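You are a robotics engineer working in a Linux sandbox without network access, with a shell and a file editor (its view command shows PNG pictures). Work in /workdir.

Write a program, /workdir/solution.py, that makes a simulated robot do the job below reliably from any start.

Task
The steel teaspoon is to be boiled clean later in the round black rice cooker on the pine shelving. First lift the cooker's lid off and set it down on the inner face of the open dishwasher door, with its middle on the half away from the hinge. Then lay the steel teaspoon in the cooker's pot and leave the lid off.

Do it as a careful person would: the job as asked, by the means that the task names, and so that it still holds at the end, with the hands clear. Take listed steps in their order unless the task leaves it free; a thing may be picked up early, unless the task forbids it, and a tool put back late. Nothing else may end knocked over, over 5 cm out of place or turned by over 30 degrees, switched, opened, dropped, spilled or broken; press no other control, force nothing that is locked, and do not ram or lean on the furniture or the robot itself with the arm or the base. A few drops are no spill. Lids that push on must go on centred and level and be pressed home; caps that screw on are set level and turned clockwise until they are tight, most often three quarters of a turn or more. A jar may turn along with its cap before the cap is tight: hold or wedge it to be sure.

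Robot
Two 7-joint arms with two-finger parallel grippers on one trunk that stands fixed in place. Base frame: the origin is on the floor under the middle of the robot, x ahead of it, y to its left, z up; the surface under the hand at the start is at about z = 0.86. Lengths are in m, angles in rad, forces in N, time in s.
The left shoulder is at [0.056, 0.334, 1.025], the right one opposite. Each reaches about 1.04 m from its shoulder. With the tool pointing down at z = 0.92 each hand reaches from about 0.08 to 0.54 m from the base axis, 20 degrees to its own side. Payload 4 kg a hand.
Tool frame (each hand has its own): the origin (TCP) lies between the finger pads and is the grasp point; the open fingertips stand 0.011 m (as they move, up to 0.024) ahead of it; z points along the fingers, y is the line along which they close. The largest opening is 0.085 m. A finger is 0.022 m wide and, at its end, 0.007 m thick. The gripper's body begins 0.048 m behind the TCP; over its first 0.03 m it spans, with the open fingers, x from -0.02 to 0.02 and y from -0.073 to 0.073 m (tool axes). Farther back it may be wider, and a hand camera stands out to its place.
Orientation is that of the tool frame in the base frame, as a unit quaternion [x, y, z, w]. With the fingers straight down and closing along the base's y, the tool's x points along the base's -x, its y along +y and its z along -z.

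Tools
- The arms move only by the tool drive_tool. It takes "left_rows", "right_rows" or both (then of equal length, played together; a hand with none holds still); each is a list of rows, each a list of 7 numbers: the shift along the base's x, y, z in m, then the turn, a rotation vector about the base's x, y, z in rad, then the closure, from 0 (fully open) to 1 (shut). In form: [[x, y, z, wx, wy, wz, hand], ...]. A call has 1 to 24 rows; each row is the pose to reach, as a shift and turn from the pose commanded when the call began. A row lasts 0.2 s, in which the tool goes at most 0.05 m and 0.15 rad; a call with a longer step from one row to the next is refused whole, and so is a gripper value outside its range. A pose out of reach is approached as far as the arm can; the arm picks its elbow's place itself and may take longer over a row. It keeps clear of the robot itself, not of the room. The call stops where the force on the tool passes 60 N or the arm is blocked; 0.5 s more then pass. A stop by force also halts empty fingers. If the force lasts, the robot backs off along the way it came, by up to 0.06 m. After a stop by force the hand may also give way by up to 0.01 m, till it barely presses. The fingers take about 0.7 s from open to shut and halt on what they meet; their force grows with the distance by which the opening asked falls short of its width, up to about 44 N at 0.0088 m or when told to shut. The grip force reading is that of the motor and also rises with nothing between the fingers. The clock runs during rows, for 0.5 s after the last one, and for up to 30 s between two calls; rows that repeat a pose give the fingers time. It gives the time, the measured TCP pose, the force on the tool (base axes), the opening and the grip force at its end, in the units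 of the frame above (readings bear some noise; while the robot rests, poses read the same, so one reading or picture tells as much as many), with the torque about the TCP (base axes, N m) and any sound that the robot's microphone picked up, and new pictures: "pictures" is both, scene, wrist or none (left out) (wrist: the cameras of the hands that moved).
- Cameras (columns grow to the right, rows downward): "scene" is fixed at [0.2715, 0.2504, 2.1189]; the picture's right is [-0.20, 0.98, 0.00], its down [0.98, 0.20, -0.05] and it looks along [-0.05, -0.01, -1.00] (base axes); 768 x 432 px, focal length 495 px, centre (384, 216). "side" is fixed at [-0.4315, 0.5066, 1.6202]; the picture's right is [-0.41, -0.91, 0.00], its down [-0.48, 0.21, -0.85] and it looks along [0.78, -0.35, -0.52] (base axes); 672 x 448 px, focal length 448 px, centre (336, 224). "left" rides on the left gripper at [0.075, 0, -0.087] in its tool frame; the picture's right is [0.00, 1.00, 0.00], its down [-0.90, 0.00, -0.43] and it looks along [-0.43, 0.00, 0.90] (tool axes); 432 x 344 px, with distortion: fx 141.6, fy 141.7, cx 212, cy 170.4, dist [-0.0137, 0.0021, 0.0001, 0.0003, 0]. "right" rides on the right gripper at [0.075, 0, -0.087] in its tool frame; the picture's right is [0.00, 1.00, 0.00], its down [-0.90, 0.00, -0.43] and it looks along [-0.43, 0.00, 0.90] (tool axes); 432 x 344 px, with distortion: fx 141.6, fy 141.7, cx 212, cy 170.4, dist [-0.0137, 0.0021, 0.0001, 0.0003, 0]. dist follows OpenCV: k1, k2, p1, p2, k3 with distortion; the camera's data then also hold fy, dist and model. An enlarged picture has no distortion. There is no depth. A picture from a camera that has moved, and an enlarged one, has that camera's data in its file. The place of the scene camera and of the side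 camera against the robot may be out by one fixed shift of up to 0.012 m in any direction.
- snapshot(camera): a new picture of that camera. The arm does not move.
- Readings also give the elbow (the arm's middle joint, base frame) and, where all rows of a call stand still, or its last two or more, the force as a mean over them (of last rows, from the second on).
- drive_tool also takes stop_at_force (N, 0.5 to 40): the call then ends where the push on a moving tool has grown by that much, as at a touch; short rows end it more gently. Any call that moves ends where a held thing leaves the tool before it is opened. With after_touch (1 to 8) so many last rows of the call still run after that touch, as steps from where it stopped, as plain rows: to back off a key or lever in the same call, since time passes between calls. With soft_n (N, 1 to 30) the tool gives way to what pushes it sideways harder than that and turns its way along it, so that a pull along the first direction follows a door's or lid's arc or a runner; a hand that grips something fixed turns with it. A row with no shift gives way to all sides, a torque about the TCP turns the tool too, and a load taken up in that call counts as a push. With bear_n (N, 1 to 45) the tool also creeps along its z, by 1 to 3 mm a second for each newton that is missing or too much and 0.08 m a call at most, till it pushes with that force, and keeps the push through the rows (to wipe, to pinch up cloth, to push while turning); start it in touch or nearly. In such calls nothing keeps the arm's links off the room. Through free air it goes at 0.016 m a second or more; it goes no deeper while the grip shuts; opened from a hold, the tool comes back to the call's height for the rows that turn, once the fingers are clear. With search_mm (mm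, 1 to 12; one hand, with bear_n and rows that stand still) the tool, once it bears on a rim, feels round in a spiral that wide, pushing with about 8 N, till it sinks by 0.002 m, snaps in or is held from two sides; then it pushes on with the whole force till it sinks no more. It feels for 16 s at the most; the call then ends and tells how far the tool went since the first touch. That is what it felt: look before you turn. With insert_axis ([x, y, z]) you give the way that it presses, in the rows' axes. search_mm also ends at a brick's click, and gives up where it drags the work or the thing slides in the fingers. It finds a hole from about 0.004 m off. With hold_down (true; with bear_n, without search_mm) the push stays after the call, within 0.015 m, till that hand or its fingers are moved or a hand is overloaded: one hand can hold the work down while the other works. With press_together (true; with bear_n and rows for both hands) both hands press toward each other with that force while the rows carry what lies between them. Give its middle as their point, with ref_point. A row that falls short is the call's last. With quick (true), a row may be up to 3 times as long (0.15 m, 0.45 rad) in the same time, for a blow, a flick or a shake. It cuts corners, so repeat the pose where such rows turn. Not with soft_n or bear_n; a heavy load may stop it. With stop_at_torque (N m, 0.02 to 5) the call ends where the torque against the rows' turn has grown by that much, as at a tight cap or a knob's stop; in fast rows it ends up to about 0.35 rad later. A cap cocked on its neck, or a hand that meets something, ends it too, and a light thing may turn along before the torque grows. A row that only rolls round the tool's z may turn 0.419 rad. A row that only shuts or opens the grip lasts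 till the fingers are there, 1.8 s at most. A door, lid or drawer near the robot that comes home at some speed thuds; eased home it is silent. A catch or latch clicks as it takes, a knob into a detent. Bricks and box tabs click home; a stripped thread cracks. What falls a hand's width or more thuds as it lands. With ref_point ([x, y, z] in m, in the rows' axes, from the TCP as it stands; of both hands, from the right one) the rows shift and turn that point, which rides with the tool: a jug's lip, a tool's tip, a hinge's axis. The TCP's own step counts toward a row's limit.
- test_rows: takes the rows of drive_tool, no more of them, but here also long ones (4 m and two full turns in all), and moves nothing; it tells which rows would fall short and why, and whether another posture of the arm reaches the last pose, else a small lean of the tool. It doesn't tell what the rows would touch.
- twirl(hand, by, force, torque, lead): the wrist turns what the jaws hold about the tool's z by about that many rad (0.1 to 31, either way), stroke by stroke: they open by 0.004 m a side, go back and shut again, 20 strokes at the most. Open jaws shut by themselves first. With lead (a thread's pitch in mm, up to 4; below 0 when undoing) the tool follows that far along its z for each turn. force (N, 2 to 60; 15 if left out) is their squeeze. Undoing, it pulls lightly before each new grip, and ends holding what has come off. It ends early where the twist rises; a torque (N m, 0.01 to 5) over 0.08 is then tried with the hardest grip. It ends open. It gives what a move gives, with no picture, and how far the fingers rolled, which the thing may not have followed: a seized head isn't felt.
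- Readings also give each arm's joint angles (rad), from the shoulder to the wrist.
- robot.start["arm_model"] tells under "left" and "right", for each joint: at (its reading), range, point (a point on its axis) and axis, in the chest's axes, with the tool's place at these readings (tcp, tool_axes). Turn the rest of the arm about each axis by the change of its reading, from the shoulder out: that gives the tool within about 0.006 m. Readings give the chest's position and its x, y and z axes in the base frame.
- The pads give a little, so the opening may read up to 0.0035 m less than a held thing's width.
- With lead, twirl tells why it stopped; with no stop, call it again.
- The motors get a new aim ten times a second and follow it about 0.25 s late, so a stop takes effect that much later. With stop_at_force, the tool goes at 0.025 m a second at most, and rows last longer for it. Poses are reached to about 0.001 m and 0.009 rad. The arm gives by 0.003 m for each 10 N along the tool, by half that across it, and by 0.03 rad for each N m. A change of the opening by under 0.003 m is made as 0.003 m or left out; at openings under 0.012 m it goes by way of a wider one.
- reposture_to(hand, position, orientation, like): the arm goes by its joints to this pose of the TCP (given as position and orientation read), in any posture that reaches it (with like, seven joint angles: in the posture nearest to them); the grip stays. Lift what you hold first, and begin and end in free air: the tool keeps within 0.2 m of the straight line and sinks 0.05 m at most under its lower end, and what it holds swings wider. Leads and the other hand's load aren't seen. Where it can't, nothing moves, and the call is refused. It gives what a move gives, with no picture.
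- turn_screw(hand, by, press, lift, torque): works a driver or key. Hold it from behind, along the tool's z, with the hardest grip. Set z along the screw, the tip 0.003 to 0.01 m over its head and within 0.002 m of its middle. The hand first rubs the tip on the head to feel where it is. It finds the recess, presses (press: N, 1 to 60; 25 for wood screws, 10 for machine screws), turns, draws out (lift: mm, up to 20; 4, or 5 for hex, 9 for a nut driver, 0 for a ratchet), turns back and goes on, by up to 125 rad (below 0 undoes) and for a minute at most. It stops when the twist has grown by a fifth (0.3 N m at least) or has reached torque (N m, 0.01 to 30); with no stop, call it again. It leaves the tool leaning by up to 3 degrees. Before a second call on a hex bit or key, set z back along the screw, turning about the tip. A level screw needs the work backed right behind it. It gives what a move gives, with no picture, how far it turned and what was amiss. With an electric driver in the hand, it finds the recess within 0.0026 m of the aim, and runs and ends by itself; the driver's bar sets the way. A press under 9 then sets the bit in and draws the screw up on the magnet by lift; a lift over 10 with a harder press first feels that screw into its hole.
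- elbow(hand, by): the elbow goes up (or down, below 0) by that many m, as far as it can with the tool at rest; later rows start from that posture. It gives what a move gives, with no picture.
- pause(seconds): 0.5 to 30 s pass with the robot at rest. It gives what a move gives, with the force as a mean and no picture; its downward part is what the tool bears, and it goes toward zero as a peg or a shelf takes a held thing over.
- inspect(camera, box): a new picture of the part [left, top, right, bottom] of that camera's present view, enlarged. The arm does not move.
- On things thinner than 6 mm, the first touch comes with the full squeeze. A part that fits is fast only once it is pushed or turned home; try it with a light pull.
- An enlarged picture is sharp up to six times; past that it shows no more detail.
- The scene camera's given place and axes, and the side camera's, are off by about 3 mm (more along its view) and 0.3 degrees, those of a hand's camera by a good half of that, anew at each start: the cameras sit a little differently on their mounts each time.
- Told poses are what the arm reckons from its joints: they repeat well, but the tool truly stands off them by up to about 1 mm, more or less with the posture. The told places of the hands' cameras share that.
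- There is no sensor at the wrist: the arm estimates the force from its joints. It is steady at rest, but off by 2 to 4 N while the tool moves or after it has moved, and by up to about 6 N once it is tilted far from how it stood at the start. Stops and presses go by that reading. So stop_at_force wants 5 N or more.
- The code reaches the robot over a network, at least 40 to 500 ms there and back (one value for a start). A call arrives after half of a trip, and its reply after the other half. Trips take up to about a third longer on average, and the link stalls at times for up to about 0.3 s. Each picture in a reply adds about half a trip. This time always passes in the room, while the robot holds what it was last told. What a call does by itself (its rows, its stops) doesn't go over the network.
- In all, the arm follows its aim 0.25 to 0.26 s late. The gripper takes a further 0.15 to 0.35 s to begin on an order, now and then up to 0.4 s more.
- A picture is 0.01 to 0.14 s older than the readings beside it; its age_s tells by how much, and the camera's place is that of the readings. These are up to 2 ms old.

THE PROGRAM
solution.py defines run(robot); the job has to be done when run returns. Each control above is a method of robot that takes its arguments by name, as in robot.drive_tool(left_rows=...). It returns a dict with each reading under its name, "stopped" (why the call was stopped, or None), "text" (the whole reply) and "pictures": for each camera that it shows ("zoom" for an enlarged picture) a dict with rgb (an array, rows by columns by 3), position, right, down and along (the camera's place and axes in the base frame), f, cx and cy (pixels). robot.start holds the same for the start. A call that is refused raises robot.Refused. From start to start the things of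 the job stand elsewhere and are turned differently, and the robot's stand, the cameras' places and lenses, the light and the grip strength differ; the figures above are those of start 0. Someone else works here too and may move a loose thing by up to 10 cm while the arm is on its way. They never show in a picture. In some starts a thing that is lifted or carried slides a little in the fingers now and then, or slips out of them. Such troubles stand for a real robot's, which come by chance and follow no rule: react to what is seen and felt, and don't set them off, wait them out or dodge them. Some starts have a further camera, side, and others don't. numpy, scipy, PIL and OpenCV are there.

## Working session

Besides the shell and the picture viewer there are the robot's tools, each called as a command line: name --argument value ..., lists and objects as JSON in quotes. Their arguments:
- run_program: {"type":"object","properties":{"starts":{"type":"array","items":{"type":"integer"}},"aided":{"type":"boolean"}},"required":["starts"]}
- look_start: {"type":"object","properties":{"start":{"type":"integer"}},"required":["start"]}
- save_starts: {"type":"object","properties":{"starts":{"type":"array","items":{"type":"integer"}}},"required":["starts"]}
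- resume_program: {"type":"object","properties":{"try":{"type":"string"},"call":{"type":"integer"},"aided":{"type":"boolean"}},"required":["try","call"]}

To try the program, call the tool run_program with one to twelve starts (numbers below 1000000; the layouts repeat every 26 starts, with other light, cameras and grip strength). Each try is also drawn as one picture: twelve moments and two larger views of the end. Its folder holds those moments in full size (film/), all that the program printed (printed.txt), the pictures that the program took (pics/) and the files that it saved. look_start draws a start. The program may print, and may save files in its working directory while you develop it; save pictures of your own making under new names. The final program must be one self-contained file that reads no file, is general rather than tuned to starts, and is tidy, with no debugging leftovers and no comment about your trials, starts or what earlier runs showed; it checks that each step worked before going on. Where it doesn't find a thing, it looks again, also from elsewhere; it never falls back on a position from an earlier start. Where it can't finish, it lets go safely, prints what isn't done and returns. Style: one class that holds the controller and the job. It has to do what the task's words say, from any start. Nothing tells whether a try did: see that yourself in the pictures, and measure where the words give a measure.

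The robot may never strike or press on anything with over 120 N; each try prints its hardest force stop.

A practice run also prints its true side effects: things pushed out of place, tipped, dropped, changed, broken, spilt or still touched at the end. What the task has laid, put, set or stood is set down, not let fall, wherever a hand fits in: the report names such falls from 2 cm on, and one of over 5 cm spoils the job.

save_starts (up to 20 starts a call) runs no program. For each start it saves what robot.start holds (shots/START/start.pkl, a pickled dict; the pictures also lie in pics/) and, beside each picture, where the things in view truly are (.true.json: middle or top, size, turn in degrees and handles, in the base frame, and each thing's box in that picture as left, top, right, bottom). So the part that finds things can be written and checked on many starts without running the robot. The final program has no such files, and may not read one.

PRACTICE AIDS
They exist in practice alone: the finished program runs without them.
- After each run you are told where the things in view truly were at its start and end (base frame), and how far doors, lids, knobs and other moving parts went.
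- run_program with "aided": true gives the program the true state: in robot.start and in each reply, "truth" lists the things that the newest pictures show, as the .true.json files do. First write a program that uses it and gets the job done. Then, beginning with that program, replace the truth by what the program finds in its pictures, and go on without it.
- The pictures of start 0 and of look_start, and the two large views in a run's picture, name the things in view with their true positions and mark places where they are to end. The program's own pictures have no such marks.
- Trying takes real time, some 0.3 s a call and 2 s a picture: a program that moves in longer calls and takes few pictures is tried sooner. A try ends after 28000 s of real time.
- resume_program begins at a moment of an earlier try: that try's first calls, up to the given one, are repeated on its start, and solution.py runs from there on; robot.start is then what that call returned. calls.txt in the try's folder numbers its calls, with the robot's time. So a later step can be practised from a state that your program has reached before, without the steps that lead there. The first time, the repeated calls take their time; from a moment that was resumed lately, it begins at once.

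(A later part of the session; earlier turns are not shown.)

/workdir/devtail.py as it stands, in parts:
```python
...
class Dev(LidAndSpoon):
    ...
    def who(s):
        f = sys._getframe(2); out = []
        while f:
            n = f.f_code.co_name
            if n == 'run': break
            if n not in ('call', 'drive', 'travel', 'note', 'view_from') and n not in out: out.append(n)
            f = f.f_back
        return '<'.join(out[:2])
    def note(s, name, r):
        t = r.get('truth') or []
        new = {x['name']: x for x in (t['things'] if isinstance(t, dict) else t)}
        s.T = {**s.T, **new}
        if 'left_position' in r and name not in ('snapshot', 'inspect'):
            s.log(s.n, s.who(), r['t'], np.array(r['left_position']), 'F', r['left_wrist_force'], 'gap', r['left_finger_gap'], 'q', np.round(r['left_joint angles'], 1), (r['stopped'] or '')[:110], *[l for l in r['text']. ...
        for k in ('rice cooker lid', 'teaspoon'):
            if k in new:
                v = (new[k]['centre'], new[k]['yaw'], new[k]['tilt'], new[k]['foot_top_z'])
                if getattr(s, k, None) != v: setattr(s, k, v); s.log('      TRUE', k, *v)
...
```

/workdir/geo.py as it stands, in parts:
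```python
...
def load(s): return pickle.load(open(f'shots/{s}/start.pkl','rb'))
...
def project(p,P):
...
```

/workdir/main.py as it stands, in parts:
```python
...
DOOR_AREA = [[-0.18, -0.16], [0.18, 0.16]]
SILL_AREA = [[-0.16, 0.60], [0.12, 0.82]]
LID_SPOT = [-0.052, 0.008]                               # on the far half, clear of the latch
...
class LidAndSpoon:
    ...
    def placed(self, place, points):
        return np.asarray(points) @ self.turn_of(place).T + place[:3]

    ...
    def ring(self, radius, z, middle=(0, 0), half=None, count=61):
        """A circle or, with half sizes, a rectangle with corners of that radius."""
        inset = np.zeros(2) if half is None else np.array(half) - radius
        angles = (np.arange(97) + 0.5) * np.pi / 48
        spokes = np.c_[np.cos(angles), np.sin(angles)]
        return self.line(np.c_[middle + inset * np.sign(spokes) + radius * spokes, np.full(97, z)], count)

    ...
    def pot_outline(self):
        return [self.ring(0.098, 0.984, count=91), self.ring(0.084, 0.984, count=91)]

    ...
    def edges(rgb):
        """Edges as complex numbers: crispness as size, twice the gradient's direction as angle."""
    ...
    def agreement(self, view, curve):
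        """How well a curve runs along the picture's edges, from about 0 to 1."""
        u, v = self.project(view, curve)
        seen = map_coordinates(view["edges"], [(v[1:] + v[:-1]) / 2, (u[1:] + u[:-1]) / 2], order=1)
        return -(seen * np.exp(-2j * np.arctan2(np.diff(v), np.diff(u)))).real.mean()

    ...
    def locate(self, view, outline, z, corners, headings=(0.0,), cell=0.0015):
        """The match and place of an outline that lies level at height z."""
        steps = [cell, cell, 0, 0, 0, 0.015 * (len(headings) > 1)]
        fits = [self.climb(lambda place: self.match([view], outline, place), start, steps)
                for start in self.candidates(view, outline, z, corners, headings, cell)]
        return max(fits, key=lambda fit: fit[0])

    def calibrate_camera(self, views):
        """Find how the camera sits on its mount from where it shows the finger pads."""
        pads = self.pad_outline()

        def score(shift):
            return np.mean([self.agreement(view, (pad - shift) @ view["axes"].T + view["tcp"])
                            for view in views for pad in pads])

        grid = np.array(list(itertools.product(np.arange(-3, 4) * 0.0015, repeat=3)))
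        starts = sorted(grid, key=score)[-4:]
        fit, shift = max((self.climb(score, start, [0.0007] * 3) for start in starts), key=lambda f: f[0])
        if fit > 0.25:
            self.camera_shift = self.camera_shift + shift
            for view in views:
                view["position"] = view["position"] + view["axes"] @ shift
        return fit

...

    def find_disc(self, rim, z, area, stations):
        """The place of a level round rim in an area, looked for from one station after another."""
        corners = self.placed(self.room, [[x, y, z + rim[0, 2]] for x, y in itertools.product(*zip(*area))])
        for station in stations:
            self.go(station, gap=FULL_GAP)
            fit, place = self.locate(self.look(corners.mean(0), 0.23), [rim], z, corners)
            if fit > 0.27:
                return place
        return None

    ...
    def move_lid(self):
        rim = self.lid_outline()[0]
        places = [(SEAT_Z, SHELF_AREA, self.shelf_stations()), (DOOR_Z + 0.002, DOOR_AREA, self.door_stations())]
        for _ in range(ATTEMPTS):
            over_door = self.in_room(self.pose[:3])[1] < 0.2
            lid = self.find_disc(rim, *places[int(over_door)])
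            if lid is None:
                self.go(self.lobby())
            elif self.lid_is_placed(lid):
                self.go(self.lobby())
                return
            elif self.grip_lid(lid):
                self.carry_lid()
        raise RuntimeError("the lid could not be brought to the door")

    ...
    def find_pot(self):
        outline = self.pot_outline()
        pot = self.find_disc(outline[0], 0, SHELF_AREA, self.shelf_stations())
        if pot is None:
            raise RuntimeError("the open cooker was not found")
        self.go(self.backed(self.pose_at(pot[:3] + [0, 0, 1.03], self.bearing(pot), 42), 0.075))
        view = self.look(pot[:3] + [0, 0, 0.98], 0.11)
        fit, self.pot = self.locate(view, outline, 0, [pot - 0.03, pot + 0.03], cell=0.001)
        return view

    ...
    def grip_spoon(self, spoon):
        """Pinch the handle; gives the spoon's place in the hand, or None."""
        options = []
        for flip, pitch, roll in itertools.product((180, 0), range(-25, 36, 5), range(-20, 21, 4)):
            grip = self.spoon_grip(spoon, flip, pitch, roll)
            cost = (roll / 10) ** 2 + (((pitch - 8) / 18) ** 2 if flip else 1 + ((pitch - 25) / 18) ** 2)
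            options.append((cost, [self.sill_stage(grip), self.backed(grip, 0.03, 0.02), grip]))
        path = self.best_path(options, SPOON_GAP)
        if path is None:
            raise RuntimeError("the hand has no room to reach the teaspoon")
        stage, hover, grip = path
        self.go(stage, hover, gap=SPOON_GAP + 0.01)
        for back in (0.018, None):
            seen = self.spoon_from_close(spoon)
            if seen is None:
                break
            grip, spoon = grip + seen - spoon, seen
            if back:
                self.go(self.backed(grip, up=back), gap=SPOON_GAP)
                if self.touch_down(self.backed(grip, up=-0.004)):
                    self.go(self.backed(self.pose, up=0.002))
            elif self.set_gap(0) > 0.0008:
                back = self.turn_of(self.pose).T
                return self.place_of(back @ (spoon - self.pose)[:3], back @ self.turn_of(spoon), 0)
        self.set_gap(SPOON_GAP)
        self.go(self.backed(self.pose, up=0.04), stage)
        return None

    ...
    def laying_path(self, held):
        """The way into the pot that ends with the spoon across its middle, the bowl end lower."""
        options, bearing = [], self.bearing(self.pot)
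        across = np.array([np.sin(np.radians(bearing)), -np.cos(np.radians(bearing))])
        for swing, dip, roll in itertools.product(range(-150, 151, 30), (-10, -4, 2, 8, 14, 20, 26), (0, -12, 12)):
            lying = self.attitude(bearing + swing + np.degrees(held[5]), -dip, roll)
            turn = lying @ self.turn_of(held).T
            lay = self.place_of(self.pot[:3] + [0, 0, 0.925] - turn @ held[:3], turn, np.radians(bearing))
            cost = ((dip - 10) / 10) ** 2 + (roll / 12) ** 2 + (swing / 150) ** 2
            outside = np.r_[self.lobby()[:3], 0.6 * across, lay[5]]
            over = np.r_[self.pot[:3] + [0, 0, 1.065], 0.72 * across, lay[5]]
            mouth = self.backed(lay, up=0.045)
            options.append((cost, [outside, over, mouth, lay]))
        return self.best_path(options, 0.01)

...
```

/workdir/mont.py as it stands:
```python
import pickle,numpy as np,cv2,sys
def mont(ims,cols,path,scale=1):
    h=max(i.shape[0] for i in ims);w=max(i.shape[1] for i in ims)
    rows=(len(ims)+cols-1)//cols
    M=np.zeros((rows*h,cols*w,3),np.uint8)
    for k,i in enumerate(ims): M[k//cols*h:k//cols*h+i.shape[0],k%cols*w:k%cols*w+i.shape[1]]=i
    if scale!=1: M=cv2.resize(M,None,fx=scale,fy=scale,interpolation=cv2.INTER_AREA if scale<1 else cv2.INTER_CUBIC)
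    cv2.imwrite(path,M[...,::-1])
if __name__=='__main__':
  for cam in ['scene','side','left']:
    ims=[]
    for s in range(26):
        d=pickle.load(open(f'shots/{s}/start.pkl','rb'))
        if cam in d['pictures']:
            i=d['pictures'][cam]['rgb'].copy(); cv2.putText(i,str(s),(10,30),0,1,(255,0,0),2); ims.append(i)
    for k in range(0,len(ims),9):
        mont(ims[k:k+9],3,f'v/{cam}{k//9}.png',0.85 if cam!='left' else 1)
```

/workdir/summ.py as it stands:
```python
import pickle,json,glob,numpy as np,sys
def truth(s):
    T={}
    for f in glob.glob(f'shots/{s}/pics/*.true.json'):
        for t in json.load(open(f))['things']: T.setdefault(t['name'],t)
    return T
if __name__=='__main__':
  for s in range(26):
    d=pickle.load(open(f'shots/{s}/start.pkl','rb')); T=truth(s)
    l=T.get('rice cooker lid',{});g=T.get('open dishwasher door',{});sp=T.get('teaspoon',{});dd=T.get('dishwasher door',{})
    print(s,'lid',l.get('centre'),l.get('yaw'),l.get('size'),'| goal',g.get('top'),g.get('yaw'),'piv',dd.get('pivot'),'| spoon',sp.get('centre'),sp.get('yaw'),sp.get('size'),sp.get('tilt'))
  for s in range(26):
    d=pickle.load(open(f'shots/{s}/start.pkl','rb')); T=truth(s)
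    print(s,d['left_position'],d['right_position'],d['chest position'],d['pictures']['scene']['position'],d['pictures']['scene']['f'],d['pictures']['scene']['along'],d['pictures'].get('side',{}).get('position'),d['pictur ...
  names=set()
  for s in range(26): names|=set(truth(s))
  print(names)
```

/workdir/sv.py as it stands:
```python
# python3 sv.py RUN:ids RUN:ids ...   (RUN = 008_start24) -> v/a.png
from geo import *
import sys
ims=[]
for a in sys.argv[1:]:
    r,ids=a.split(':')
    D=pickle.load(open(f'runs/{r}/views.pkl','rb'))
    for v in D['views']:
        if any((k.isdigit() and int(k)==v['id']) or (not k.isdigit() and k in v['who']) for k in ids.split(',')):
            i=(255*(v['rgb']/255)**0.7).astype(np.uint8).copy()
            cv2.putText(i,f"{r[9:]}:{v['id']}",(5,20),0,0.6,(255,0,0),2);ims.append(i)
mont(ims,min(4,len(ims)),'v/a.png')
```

View /workdir/v/a.png

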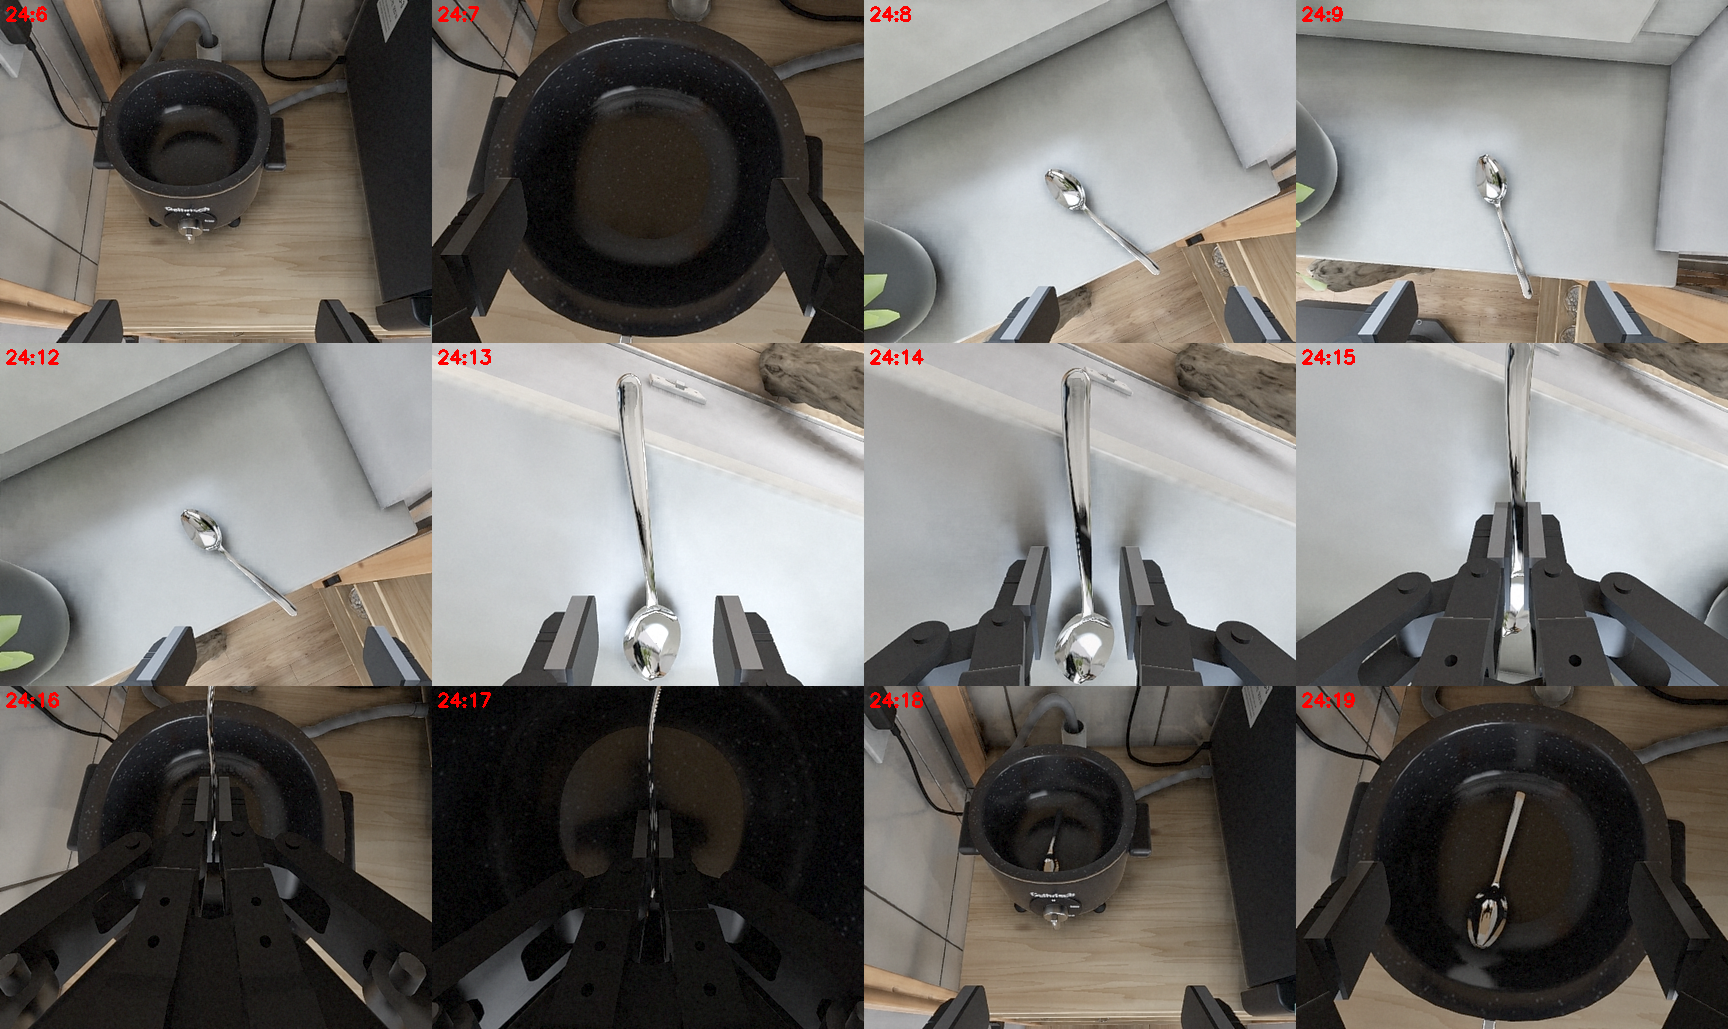

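```bash
cd /workdir && cat > data.py <<'E'
from geo import *
import glob,types,time,main,itertools
from scipy.spatial.transform import Rotation
np.set_printoptions(precision=4,suppress=True,linewidth=190)
def job(s=0): return main.LidAndSpoon(types.SimpleNamespace(start=load(s%26)))
J=job()
def views(pattern,who):
    out=[]
    for f in sorted(glob.glob(f'runs/{pattern}/views.pkl')):
        D=pickle.load(open(f,'rb'))
        if 'views' not in D: continue
        for v in D['views']:
            if any(w in v['who'] for w in who.split(',')):
                out.append(dict(v,edges=J.edges(v['rgb']),run=f.split('/')[1],room=D['room'],start=int(f.split('start')[1].split('/')[0])))
    return out
def draw(v,curves,col=(255,0,0),im=None,k=2):
    if im is None: im=cv2.resize((255*(v['rgb']/255)**0.7).astype(np.uint8),None,fx=k,fy=k,interpolation=cv2.INTER_CUBIC)
    for c in curves:
        u,w=J.project(v,c)
        for a,b in zip(u,w): cv2.circle(im,(int(round((a+.5)*k-.5)),int(round((b+.5)*k-.5))),1 if k>1 else 0,col,-1)
    return im
E
cat > t3.py <<'E'
from data import *
V=views('008*','find_pot');print(len(V),list(V[0]['truth']['rice cooker'].items()))
rs=np.arange(0.05,0.115,0.0005);zs=np.arange(0.90,1.0,0.0005)
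M=np.zeros((len(zs),len(rs)))
unit=J.ring(1,0,count=61)
for v in V:
    c=np.r_[v['truth']['cooker']['top'][:2],0]
    for i,z in enumerate(zs):
        if z<0.955: continue
        for j,r in enumerate(rs):
            if r>0.075: M[i,j]+=J.agreement(v,unit*r+c+[0,0,z])/len(V)
from scipy.ndimage import maximum_filter
I,K=np.nonzero((M==maximum_filter(M,7))&(M>0.08))
for i,k in sorted(zip(I,K),key=lambda a:-M[a]): print(round(zs[i],4),round(rs[k],4),round(M[i,k],2))
print(V[0]['truth']['teaspoon'])
E
python3 t3.py
```

```text
8 [('name', 'rice cooker'), ('centre', [0.576, 0.324, 0.922]), ('size', [0.25, 0.196, 0.125]), ('yaw', 41.0), ('tilt', 0), ('foot_top_z', [0.86, 0.985]), ('handles', [[0.666, 0.403, 0.947], [0.486, 0.245, 0.947]])]
0.9845 0.1015 0.22
0.9945 0.096 0.19
0.9835 0.0865 0.18
0.978 0.0895 0.17
0.99 0.083 0.16
0.974 0.0895 0.16
0.969 0.112 0.15
0.998 0.079 0.14
0.992 0.085 0.14
0.9705 0.094 0.13
0.957 0.1005 0.11
0.9615 0.0985 0.11
0.9585 0.097 0.11
0.9555 0.1045 0.1
0.9725 0.096 0.1
0.9565 0.093 0.09
0.9575 0.109 0.09
{'name': 'teaspoon', 'centre': [0.301, 0.64, 1.085], 'size': [0.14, 0.029, 0.014], 'yaw': -76.0, 'tilt': 0, 'foot_top_z': [1.078, 1.092], 'handles': [[0.296, 0.659, 1.085]]}
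```

```bash
cd /workdir && cat > t3.py <<'E'
from data import *
V=views('008*','find_pot')
ims=[]
def ol(x): return [J.ring(x[0],x[1],count=91),J.ring(x[2],x[3],count=91)]
x=np.array([0.1015,0.9845,0.0865,0.9835])
for v in V:
    c=np.r_[v['truth']['cooker']['top'][:2],0,0,0,0]
    f,p=J.locate(v,ol(x),0,[c-0.03,c+0.03],cell=0.001)
    print(v['run'],round(f,2),(p-c)[:2]*1000,[round(J.agreement(v,J.placed(p,o)),2) for o in ol(x)])
    ims.append(draw(v,[J.placed(p,o) for o in ol(x)],k=1))
V=[v for v in views('008*','find_disc') if v['id']>5]
for v in V:
    c=np.r_[v['truth']['cooker']['top'][:2],0,0,0,0]
    f,p=J.locate(v,ol(x),0,[c-0.13,c+0.13],cell=0.0015)
    print(v['run'],round(f,2),(p-c)[:2]*1000,[round(J.agreement(v,J.placed(p,o)),2) for o in ol(x)])
    if v['id']==6: ims.append(draw(v,[J.placed(p,o) for o in ol(x)],k=1))
mont(ims,4,'v/a.png')
E
python3 t3.py
```

```text
008_start0 0.21 [ 0.4348 -0.5348] [np.float64(0.24), np.float64(0.19)]
008_start0 0.23 [ 1.0778 -0.6676] [np.float64(0.26), np.float64(0.21)]
008_start1 0.25 [ 0.4579 -0.62  ] [np.float64(0.3), np.float64(0.21)]
008_start1 0.24 [2.3095 1.5835] [np.float64(0.26), np.float64(0.23)]
008_start13 0.19 [ 1.4491 -3.052 ] [np.float64(0.2), np.float64(0.17)]
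008_start13 0.2 [ 2.2086 -2.9942] [np.float64(0.23), np.float64(0.18)]
008_start24 0.3 [-1.9559 -1.1401] [np.float64(0.34), np.float64(0.26)]
008_start24 0.27 [-2.3239 -0.8006] [np.float64(0.31), np.float64(0.23)]
008_start0 0.39 [-0.6454  0.2009] [np.float64(0.43), np.float64(0.36)]
008_start0 0.4 [-1.0864 -0.1804] [np.float64(0.43), np.float64(0.38)]
008_start0 0.33 [ 0.9081 -2.5024] [np.float64(0.45), np.float64(0.25)]
008_start1 0.45 [0.0755 1.4579] [np.float64(0.54), np.float64(0.38)]
008_start1 0.45 [-0.2341  1.1676] [np.float64(0.54), np.float64(0.37)]
008_start13 0.34 [-0.9371 -1.2062] [np.float64(0.31), np.float64(0.37)]
008_start13 0.31 [-0.5284 -1.5654] [np.float64(0.32), np.float64(0.31)]
008_start24 0.41 [-2.7812  0.8281] [np.float64(0.43), np.float64(0.38)]
008_start24 0.41 [-3.2481  0.0923] [np.float64(0.43), np.float64(0.39)]
```

View /workdir/v/a.png

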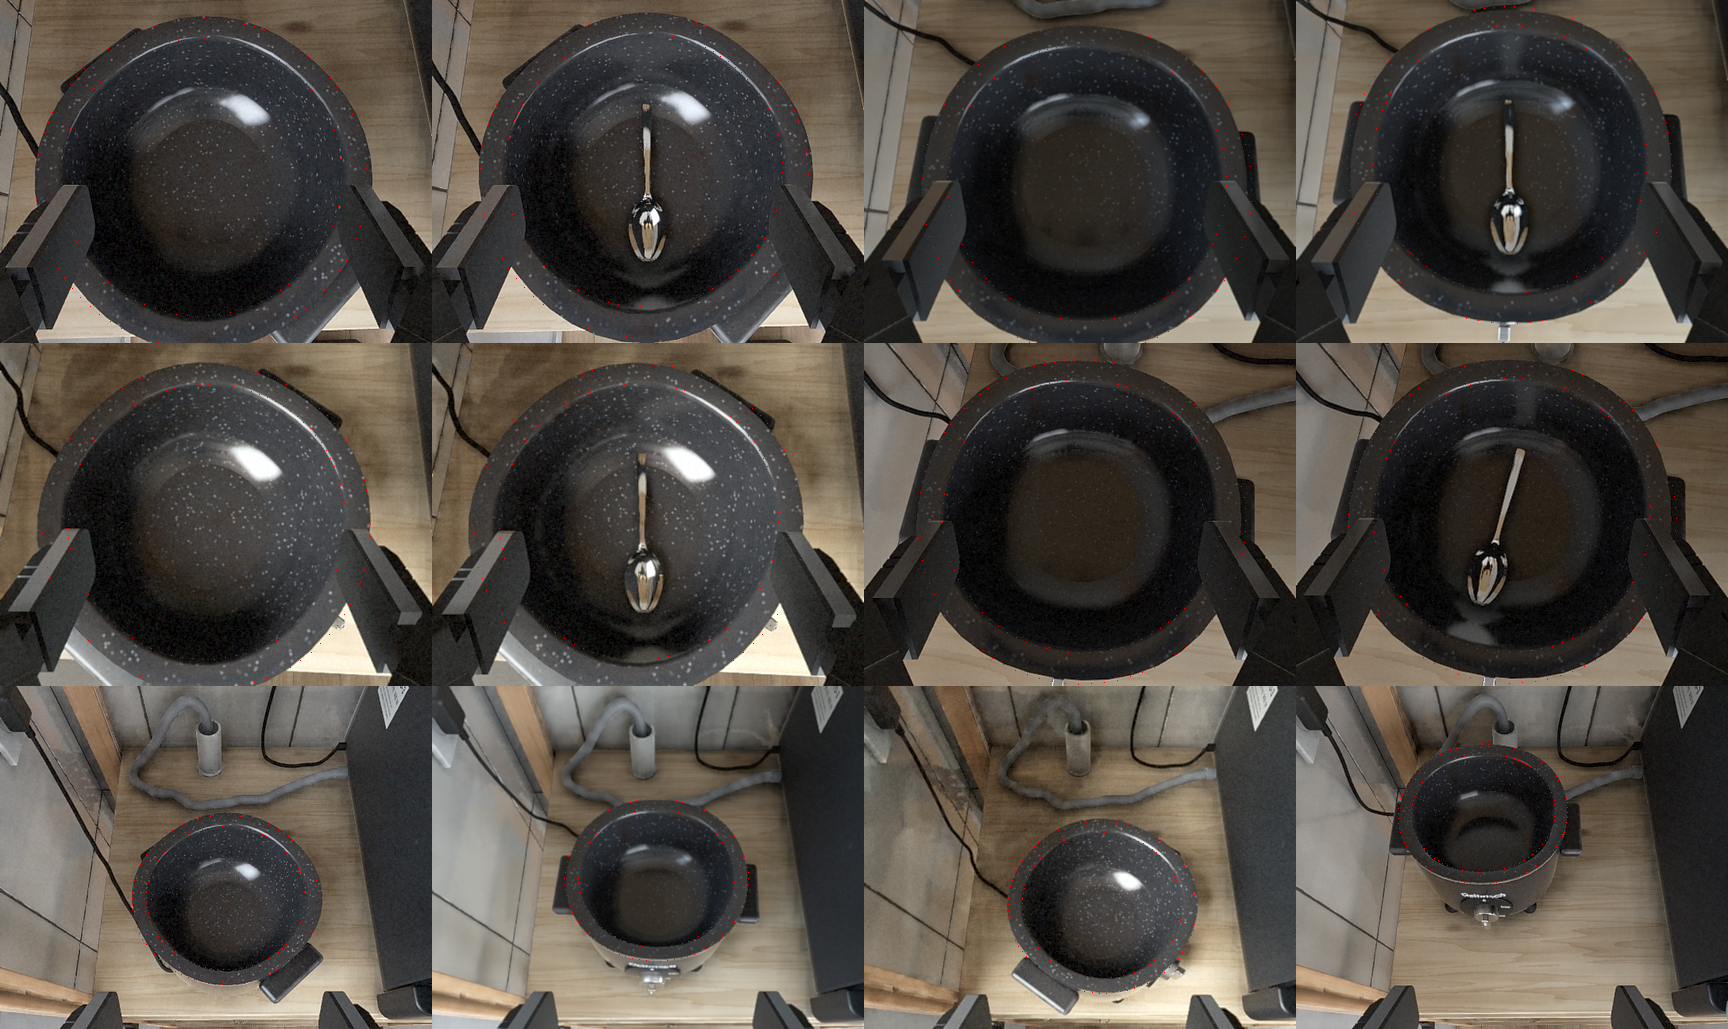

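```bash
cd /workdir && python3 - <<'E'
s=open('main.py').read()
s=s.replace("self.ring(0.098, 0.984, count=91), self.ring(0.084, 0.984, count=91)","self.ring(0.1015, 0.9845, count=91), self.ring(0.0865, 0.9835, count=91)")
s=s.replace("SILL_AREA = [[-0.16, 0.60]","SILL_AREA = [[-0.16, 0.635]")
s=s.replace("def find_disc(self, rim, z","def find_disc(self, outline, z").replace("z + rim[0, 2]","z + outline[0][0, 2]").replace("0.23), [rim], z, corners)","0.23), outline, z, corners)")
s=s.replace("self.find_disc(rim, *places","self.find_disc([rim], *places").replace("self.find_disc(outline[0], 0,","self.find_disc(outline, 0,").replace("if fit > 0.27:","if fit > 0.25:")
s=s.replace("cost = (roll / 10) ** 2 + (((pitch - 8) / 18) ** 2 if flip else 1 + ((pitch - 25) / 18) ** 2)","cost = (roll / 10) ** 2 + ((pitch - 18) / 15) ** 2")
s=s.replace("(-10, -4, 2, 8, 14, 20, 26)","range(-24, 25, 6)").replace("((dip - 10) / 10) ** 2","(dip / 9) ** 2")
open('main.py','w').write(s)
d=open('devtail.py').read()
d=d.replace("('left_', 'right_', 'chest', 't:', 'stopped')","('left', 'right', 'chest', 't:', 'stopped')").replace("(r['stopped'] or '')[:110]","(r['stopped'] or '').replace('(left hand): the force on the tool changed by as much as was asked','TOUCH').split('; the commanded')[0]")
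d=d.replace("for k in ('rice cooker lid', 'teaspoon'):","for k in ('rice cooker lid', 'teaspoon', 'rice cooker'):")
open('devtail.py','w').write(d)
E
cat main.py devtail.py > solution.py; python3 -c "import solution"
```

```text
(no output)
```

run_program --starts '[2,3,4,5,6,7,14,15,18,19,21,23]' --aided true

```text
start 2: the program ran to its end; ended at 99 s after 51 calls; force stops 0; side effects: none; picture: runs/009_start2/film.png
truly, at the start (base frame, m): rice cooker lid middle [0.633, 0.395, 1.01], turned -90.0 degrees; open dishwasher door top [0.205, -0.049, 1.008], turned 0.0 degrees; teaspoon middle [0.33, 0.589, 1.085], turned 169.0 degrees; towel roll middle [0.566, -0.27, 1.051]; vinegar mister button middle [0.653, -0.38, 0.981], slid to -0.0 (shut 0.0, open 0.004); vinegar mister cap middle [0.653, -0.38, 0.978], turned -70.0 degrees; wooden scrubbing brush middle [0.49, -0.52, 0.907], turned 0.0 degrees; dishwasher door middle [0.281, -0.05, 0.987], turned to 89.0 degrees (shut 0.0, open 89.0); sump cover middle [0.535, -0.077, 0.987], turned 0.0 degrees; sugar jar middle [0.517, 0.312, 1.511], turned -90.0 degrees; potted plant middle [0.024, 0.609, 1.185], turned 0.0 degrees; rice jar middle [0.506, 0.442, 1.509], turned -90.0 degrees; water mister button middle [0.684, -0.429, 0.981], slid to -0.0 (shut 0.0, open 0.004); water mister cap middle [0.684, -0.429, 0.978], turned -70.0 degrees; vinegar mister middle [0.653, -0.38, 0.915], turned -70.0 degrees; lid middle [0.48, -0.172, 0.812], turned 0.0 degrees
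truly, at the end (base frame, m): rice cooker lid middle [0.228, -0.04, 1.041], turned -162.0 degrees; open dishwasher door top [0.205, -0.049, 1.008], turned 0.0 degrees; teaspoon middle [0.632, 0.394, 0.922], turned 156.0 degrees; cooker top [0.633, 0.395, 0.915], turned -90.0 degrees; towel roll middle [0.566, -0.27, 1.051]; rice cooker heat dial middle [0.523, 0.394, 0.912], turned to 210.0 degrees (shut 210.0, open 0.0); vinegar mister button middle [0.653, -0.38, 0.981], slid to -0.0 (shut 0.0, open 0.004); vinegar mister cap middle [0.653, -0.38, 0.978], turned -70.0 degrees; wooden scrubbing brush middle [0.49, -0.52, 0.907], turned 0.0 degrees; dishwasher door middle [0.281, -0.05, 0.987], turned to 89.0 degrees (shut 0.0, open 89.0); sump cover middle [0.535, -0.077, 0.987], turned 0.0 degrees; water mister button middle [0.684, -0.429, 0.981], slid to -0.0 (shut 0.0, open 0.004); water mister cap middle [0.684, -0.429, 0.978], turned -70.0 degrees; sugar jar middle [0.517, 0.312, 1.511], turned -90.0 degrees; vinegar mister middle [0.653, -0.38, 0.915], turned -70.0 degrees; lid middle [0.48, -0.172, 0.812], turned 0.0 degrees
truly, parts that move: vinegar mister button slides from 0 (shut) to 4 (open) mm: -0 at the start, -0 to -0 on the way, -0 at the end; dishwasher door turns from 0 (shut) to 89 (open) degrees: 89 at the start, 89 to 89 on the way, 89 at the end; water mister button slides from 0 (shut) to 4 (open) mm: -0 at the start, -0 to -0 on the way, -0 at the end; tub light button slides from 0 (shut) to 2 (open) mm: -0 at the start, -0 to -0 on the way, -0 at the end; rice cooker heat dial turns from 210 (shut) to 0 (open) degrees: 210 at the start, 210 to 210 on the way, 210 at the end; herbs jar lid turns from 0 (shut) to 150 (open) degrees: -0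 at the start, -0 to -0 on the way, -0 at the end; water tank slides from 0 (shut) to 200 (open) mm: 0 at the start, 0 to 0 on the way, 0 at the end; beans jar lid turns from 0 (shut) to 150 (open) degrees: -0 at the start, -0 to -0 on the way, -0 at the end
Done: the lid is on the dishwasher door and the teaspoon is in the pot.

start 3: the program ran to its end; ended at 108 s after 56 calls; force stops 0; side effects: none; picture: runs/009_start3/film.png
truly, at the start (base frame, m): rice cooker lid middle [0.623, 0.269, 1.01], turned -1.0 degrees; open dishwasher door top [0.205, -0.049, 1.008], turned 0.0 degrees; teaspoon middle [0.306, 0.621, 1.085], turned 45.0 degrees; towel roll middle [0.566, -0.27, 1.051]; sugar jar middle [0.517, 0.312, 1.511], turned -90.0 degrees; vinegar mister button middle [0.653, -0.38, 0.981], slid to -0.0 (shut 0.0, open 0.004); vinegar mister cap middle [0.653, -0.38, 0.978], turned -70.0 degrees; wooden scrubbing brush middle [0.49, -0.52, 0.907], turned 0.0 degrees; rice jar middle [0.506, 0.442, 1.509], turned -90.0 degrees; dishwasher door middle [0.281, -0.05, 0.987], turned to 89.0 degrees (shut 0.0, open 89.0); sump cover middle [0.535, -0.077, 0.987], turned 0.0 degrees; water mister button middle [0.684, -0.429, 0.981], slid to -0.0 (shut 0.0, open 0.004); water mister cap middle [0.684, -0.429, 0.978], turned -70.0 degrees; lentils jar middle [0.533, 0.152, 1.526], turned -88.0 degrees; vinegar mister middle [0.653, -0.38, 0.915], turned -70.0 degrees; lid middle [0.48, -0.172, 0.812], turned 0.0 degrees
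truly, at the end (base frame, m): rice cooker lid middle [0.228, -0.038, 1.041], turned -60.0 degrees; open dishwasher door top [0.205, -0.049, 1.008], turned 0.0 degrees; teaspoon middle [0.623, 0.267, 0.922], turned -5.0 degrees; cooker top [0.623, 0.269, 0.915], turned -1.0 degrees; towel roll middle [0.566, -0.27, 1.051]; vinegar mister button middle [0.653, -0.38, 0.981], slid to -0.0 (shut 0.0, open 0.004); vinegar mister cap middle [0.653, -0.38, 0.978], turned -70.0 degrees; wooden scrubbing brush middle [0.49, -0.52, 0.907], turned 0.0 degrees; dishwasher door middle [0.281, -0.049, 0.987], turned to 89.0 degrees (shut 0.0, open 89.0); sump cover middle [0.535, -0.077, 0.987], turned 0.0 degrees; water mister button middle [0.684, -0.429, 0.981], slid to -0.0 (shut 0.0, open 0.004); water mister cap middle [0.684, -0.429, 0.978], turned -70.0 degrees; vinegar mister middle [0.653, -0.38, 0.915], turned -70.0 degrees; rice cooker middle [0.623, 0.269, 0.922], turned -1.0 degrees; lid middle [0.48, -0.172, 0.812], turned 0.0 degrees; tub light button middle [0.479, -0.034, 1.336], slid to -0.0 (shut 0.0, open 0.002)
truly, parts that move: vinegar mister button slides from 0 (shut) to 4 (open) mm: -0 at the start, -0 to -0 on the way, -0 at the end; dishwasher door turns from 0 (shut) to 89 (open) degrees: 89 at the start, 89 to 89 on the way, 89 at the end; water mister button slides from 0 (shut) to 4 (open) mm: -0 at the start, -0 to -0 on the way, -0 at the end; tub light button slides from 0 (shut) to 2 (open) mm: -0 at the start, -0 to -0 on the way, -0 at the end; rice cooker heat dial turns from 210 (shut) to 0 (open) degrees: 210 at the start, 210 to 210 on the way, 210 at the end; herbs jar lid turns from 0 (shut) to 150 (open) degrees: -0 at the start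, -0 to -0 on the way, -0 at the end; herbs jar clip turns from 0 (shut) to 80 (open) degrees: -0 at the start, -0 to -0 on the way, -0 at the end; water tank slides from 0 (shut) to 200 (open) mm: 0 at the start, 0 to 0 on the way, 0 at the end
Done: the lid is on the dishwasher door and the teaspoon is in the pot.

start 4: the program ran to its end; ended at 92 s after 55 calls; force stops 0; side effects: none; picture: runs/009_start4/film.png
truly, at the start (base frame, m): rice cooker lid middle [0.596, 0.381, 1.01], turned -78.0 degrees; open dishwasher door top [0.205, -0.049, 1.008], turned 0.0 degrees; teaspoon middle [0.28, 0.705, 1.085], turned -79.0 degrees; towel roll middle [0.566, -0.27, 1.051]; sugar jar middle [0.517, 0.312, 1.511], turned -90.0 degrees; vinegar mister button middle [0.653, -0.38, 0.981], slid to -0.0 (shut 0.0, open 0.004); vinegar mister cap middle [0.653, -0.38, 0.978], turned -70.0 degrees; wooden scrubbing brush middle [0.49, -0.52, 0.907], turned 0.0 degrees; rice jar middle [0.506, 0.442, 1.509], turned -90.0 degrees; dishwasher door middle [0.281, -0.05, 0.987], turned to 89.0 degrees (shut 0.0, open 89.0); sump cover middle [0.535, -0.077, 0.987], turned 0.0 degrees; water mister cap middle [0.684, -0.429, 0.978], turned -70.0 degrees; lentils jar middle [0.533, 0.152, 1.526], turned -88.0 degrees; vinegar mister middle [0.653, -0.38, 0.915], turned -70.0 degrees; sugar jar clip middle [0.452, 0.312, 1.585], turned to -0.0 degrees (shut 0.0, open 80.0); lid middle [0.48, -0.172, 0.812], turned 0.0 degrees
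truly, at the end (base frame, m): rice cooker lid middle [0.227, -0.037, 1.041], turned -144.0 degrees; open dishwasher door top [0.205, -0.049, 1.008], turned 0.0 degrees; teaspoon middle [0.59, 0.385, 0.922], turned -174.0 degrees; cooker top [0.596, 0.381, 0.915], turned -78.0 degrees; towel roll middle [0.566, -0.27, 1.051]; rice cooker heat dial middle [0.488, 0.358, 0.912], turned to 210.0 degrees (shut 210.0, open 0.0); vinegar mister cap middle [0.653, -0.38, 0.978], turned -70.0 degrees; wooden scrubbing brush middle [0.49, -0.52, 0.907], turned 0.0 degrees; dishwasher door middle [0.281, -0.049, 0.987], turned to 89.0 degrees (shut 0.0, open 89.0); sump cover middle [0.535, -0.077, 0.987], turned 0.0 degrees; rice cooker middle [0.596, 0.381, 0.922], turned -78.0 degrees; water mister button middle [0.684, -0.429, 0.981], slid to -0.0 (shut 0.0, open 0.004); water mister cap middle [0.684, -0.429, 0.978], turned -70.0 degrees; sugar jar middle [0.517, 0.312, 1.511], turned -90.0 degrees; vinegar mister middle [0.653, -0.38, 0.915], turned -70.0 degrees; lid middle [0.48, -0.172, 0.812], turned 0.0 degrees
truly, parts that move: vinegar mister button slides from 0 (shut) to 4 (open) mm: -0 at the start, -0 to -0 on the way, -0 at the end; dishwasher door turns from 0 (shut) to 89 (open) degrees: 89 at the start, 89 to 89 on the way, 89 at the end; sugar jar clip turns from 0 (shut) to 80 (open) degrees: -0 at the start, -0 to -0 on the way, -0 at the end; tub light button slides from 0 (shut) to 2 (open) mm: -0 at the start, -0 to -0 on the way, -0 at the end; rice cooker heat dial turns from 210 (shut) to 0 (open) degrees: 210 at the start, 210 to 210 on the way, 210 at the end; turmeric jar lid turns from 0 (shut) to 150 (open) degrees: -0 at the start, -0 to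 -0 on the way, -0 at the end; herbs jar lid turns from 0 (shut) to 150 (open) degrees: -0 at the start, -0 to -0 on the way, -0 at the end; water tank slides from 0 (shut) to 200 (open) mm: 0 at the start, 0 to 0 on the way, 0 at the end
Done: the lid is on the dishwasher door and the teaspoon is in the pot.

start 5: the program ran to its end; ended at 96 s after 56 calls; force stops 0; side effects: none; picture: runs/009_start5/film.png
truly, at the start (base frame, m): rice cooker lid middle [0.62, 0.32, 1.01], turned -83.0 degrees; open dishwasher door top [0.205, -0.049, 1.008], turned 0.0 degrees; teaspoon middle [0.248, 0.647, 1.085], turned -52.0 degrees; towel roll middle [0.566, -0.27, 1.051]; vinegar mister button middle [0.653, -0.38, 0.981], slid to -0.0 (shut 0.0, open 0.004); vinegar mister cap middle [0.653, -0.38, 0.978], turned -70.0 degrees; wooden scrubbing brush middle [0.49, -0.52, 0.907], turned 0.0 degrees; dishwasher door middle [0.281, -0.05, 0.987], turned to 89.0 degrees (shut 0.0, open 89.0); sugar jar middle [0.517, 0.312, 1.511], turned -90.0 degrees; sump cover middle [0.535, -0.077, 0.987], turned 0.0 degrees; rice jar middle [0.506, 0.442, 1.509], turned -90.0 degrees; water mister cap middle [0.684, -0.429, 0.978], turned -70.0 degrees; vinegar mister middle [0.653, -0.38, 0.915], turned -70.0 degrees; potted plant middle [0.024, 0.609, 1.185], turned 0.0 degrees; tub light button middle [0.479, -0.034, 1.336], slid to -0.0 (shut 0.0, open 0.002); water tank middle [0.527, -0.049, 0.905], slid to 0.0 (shut 0.0, open 0.2)
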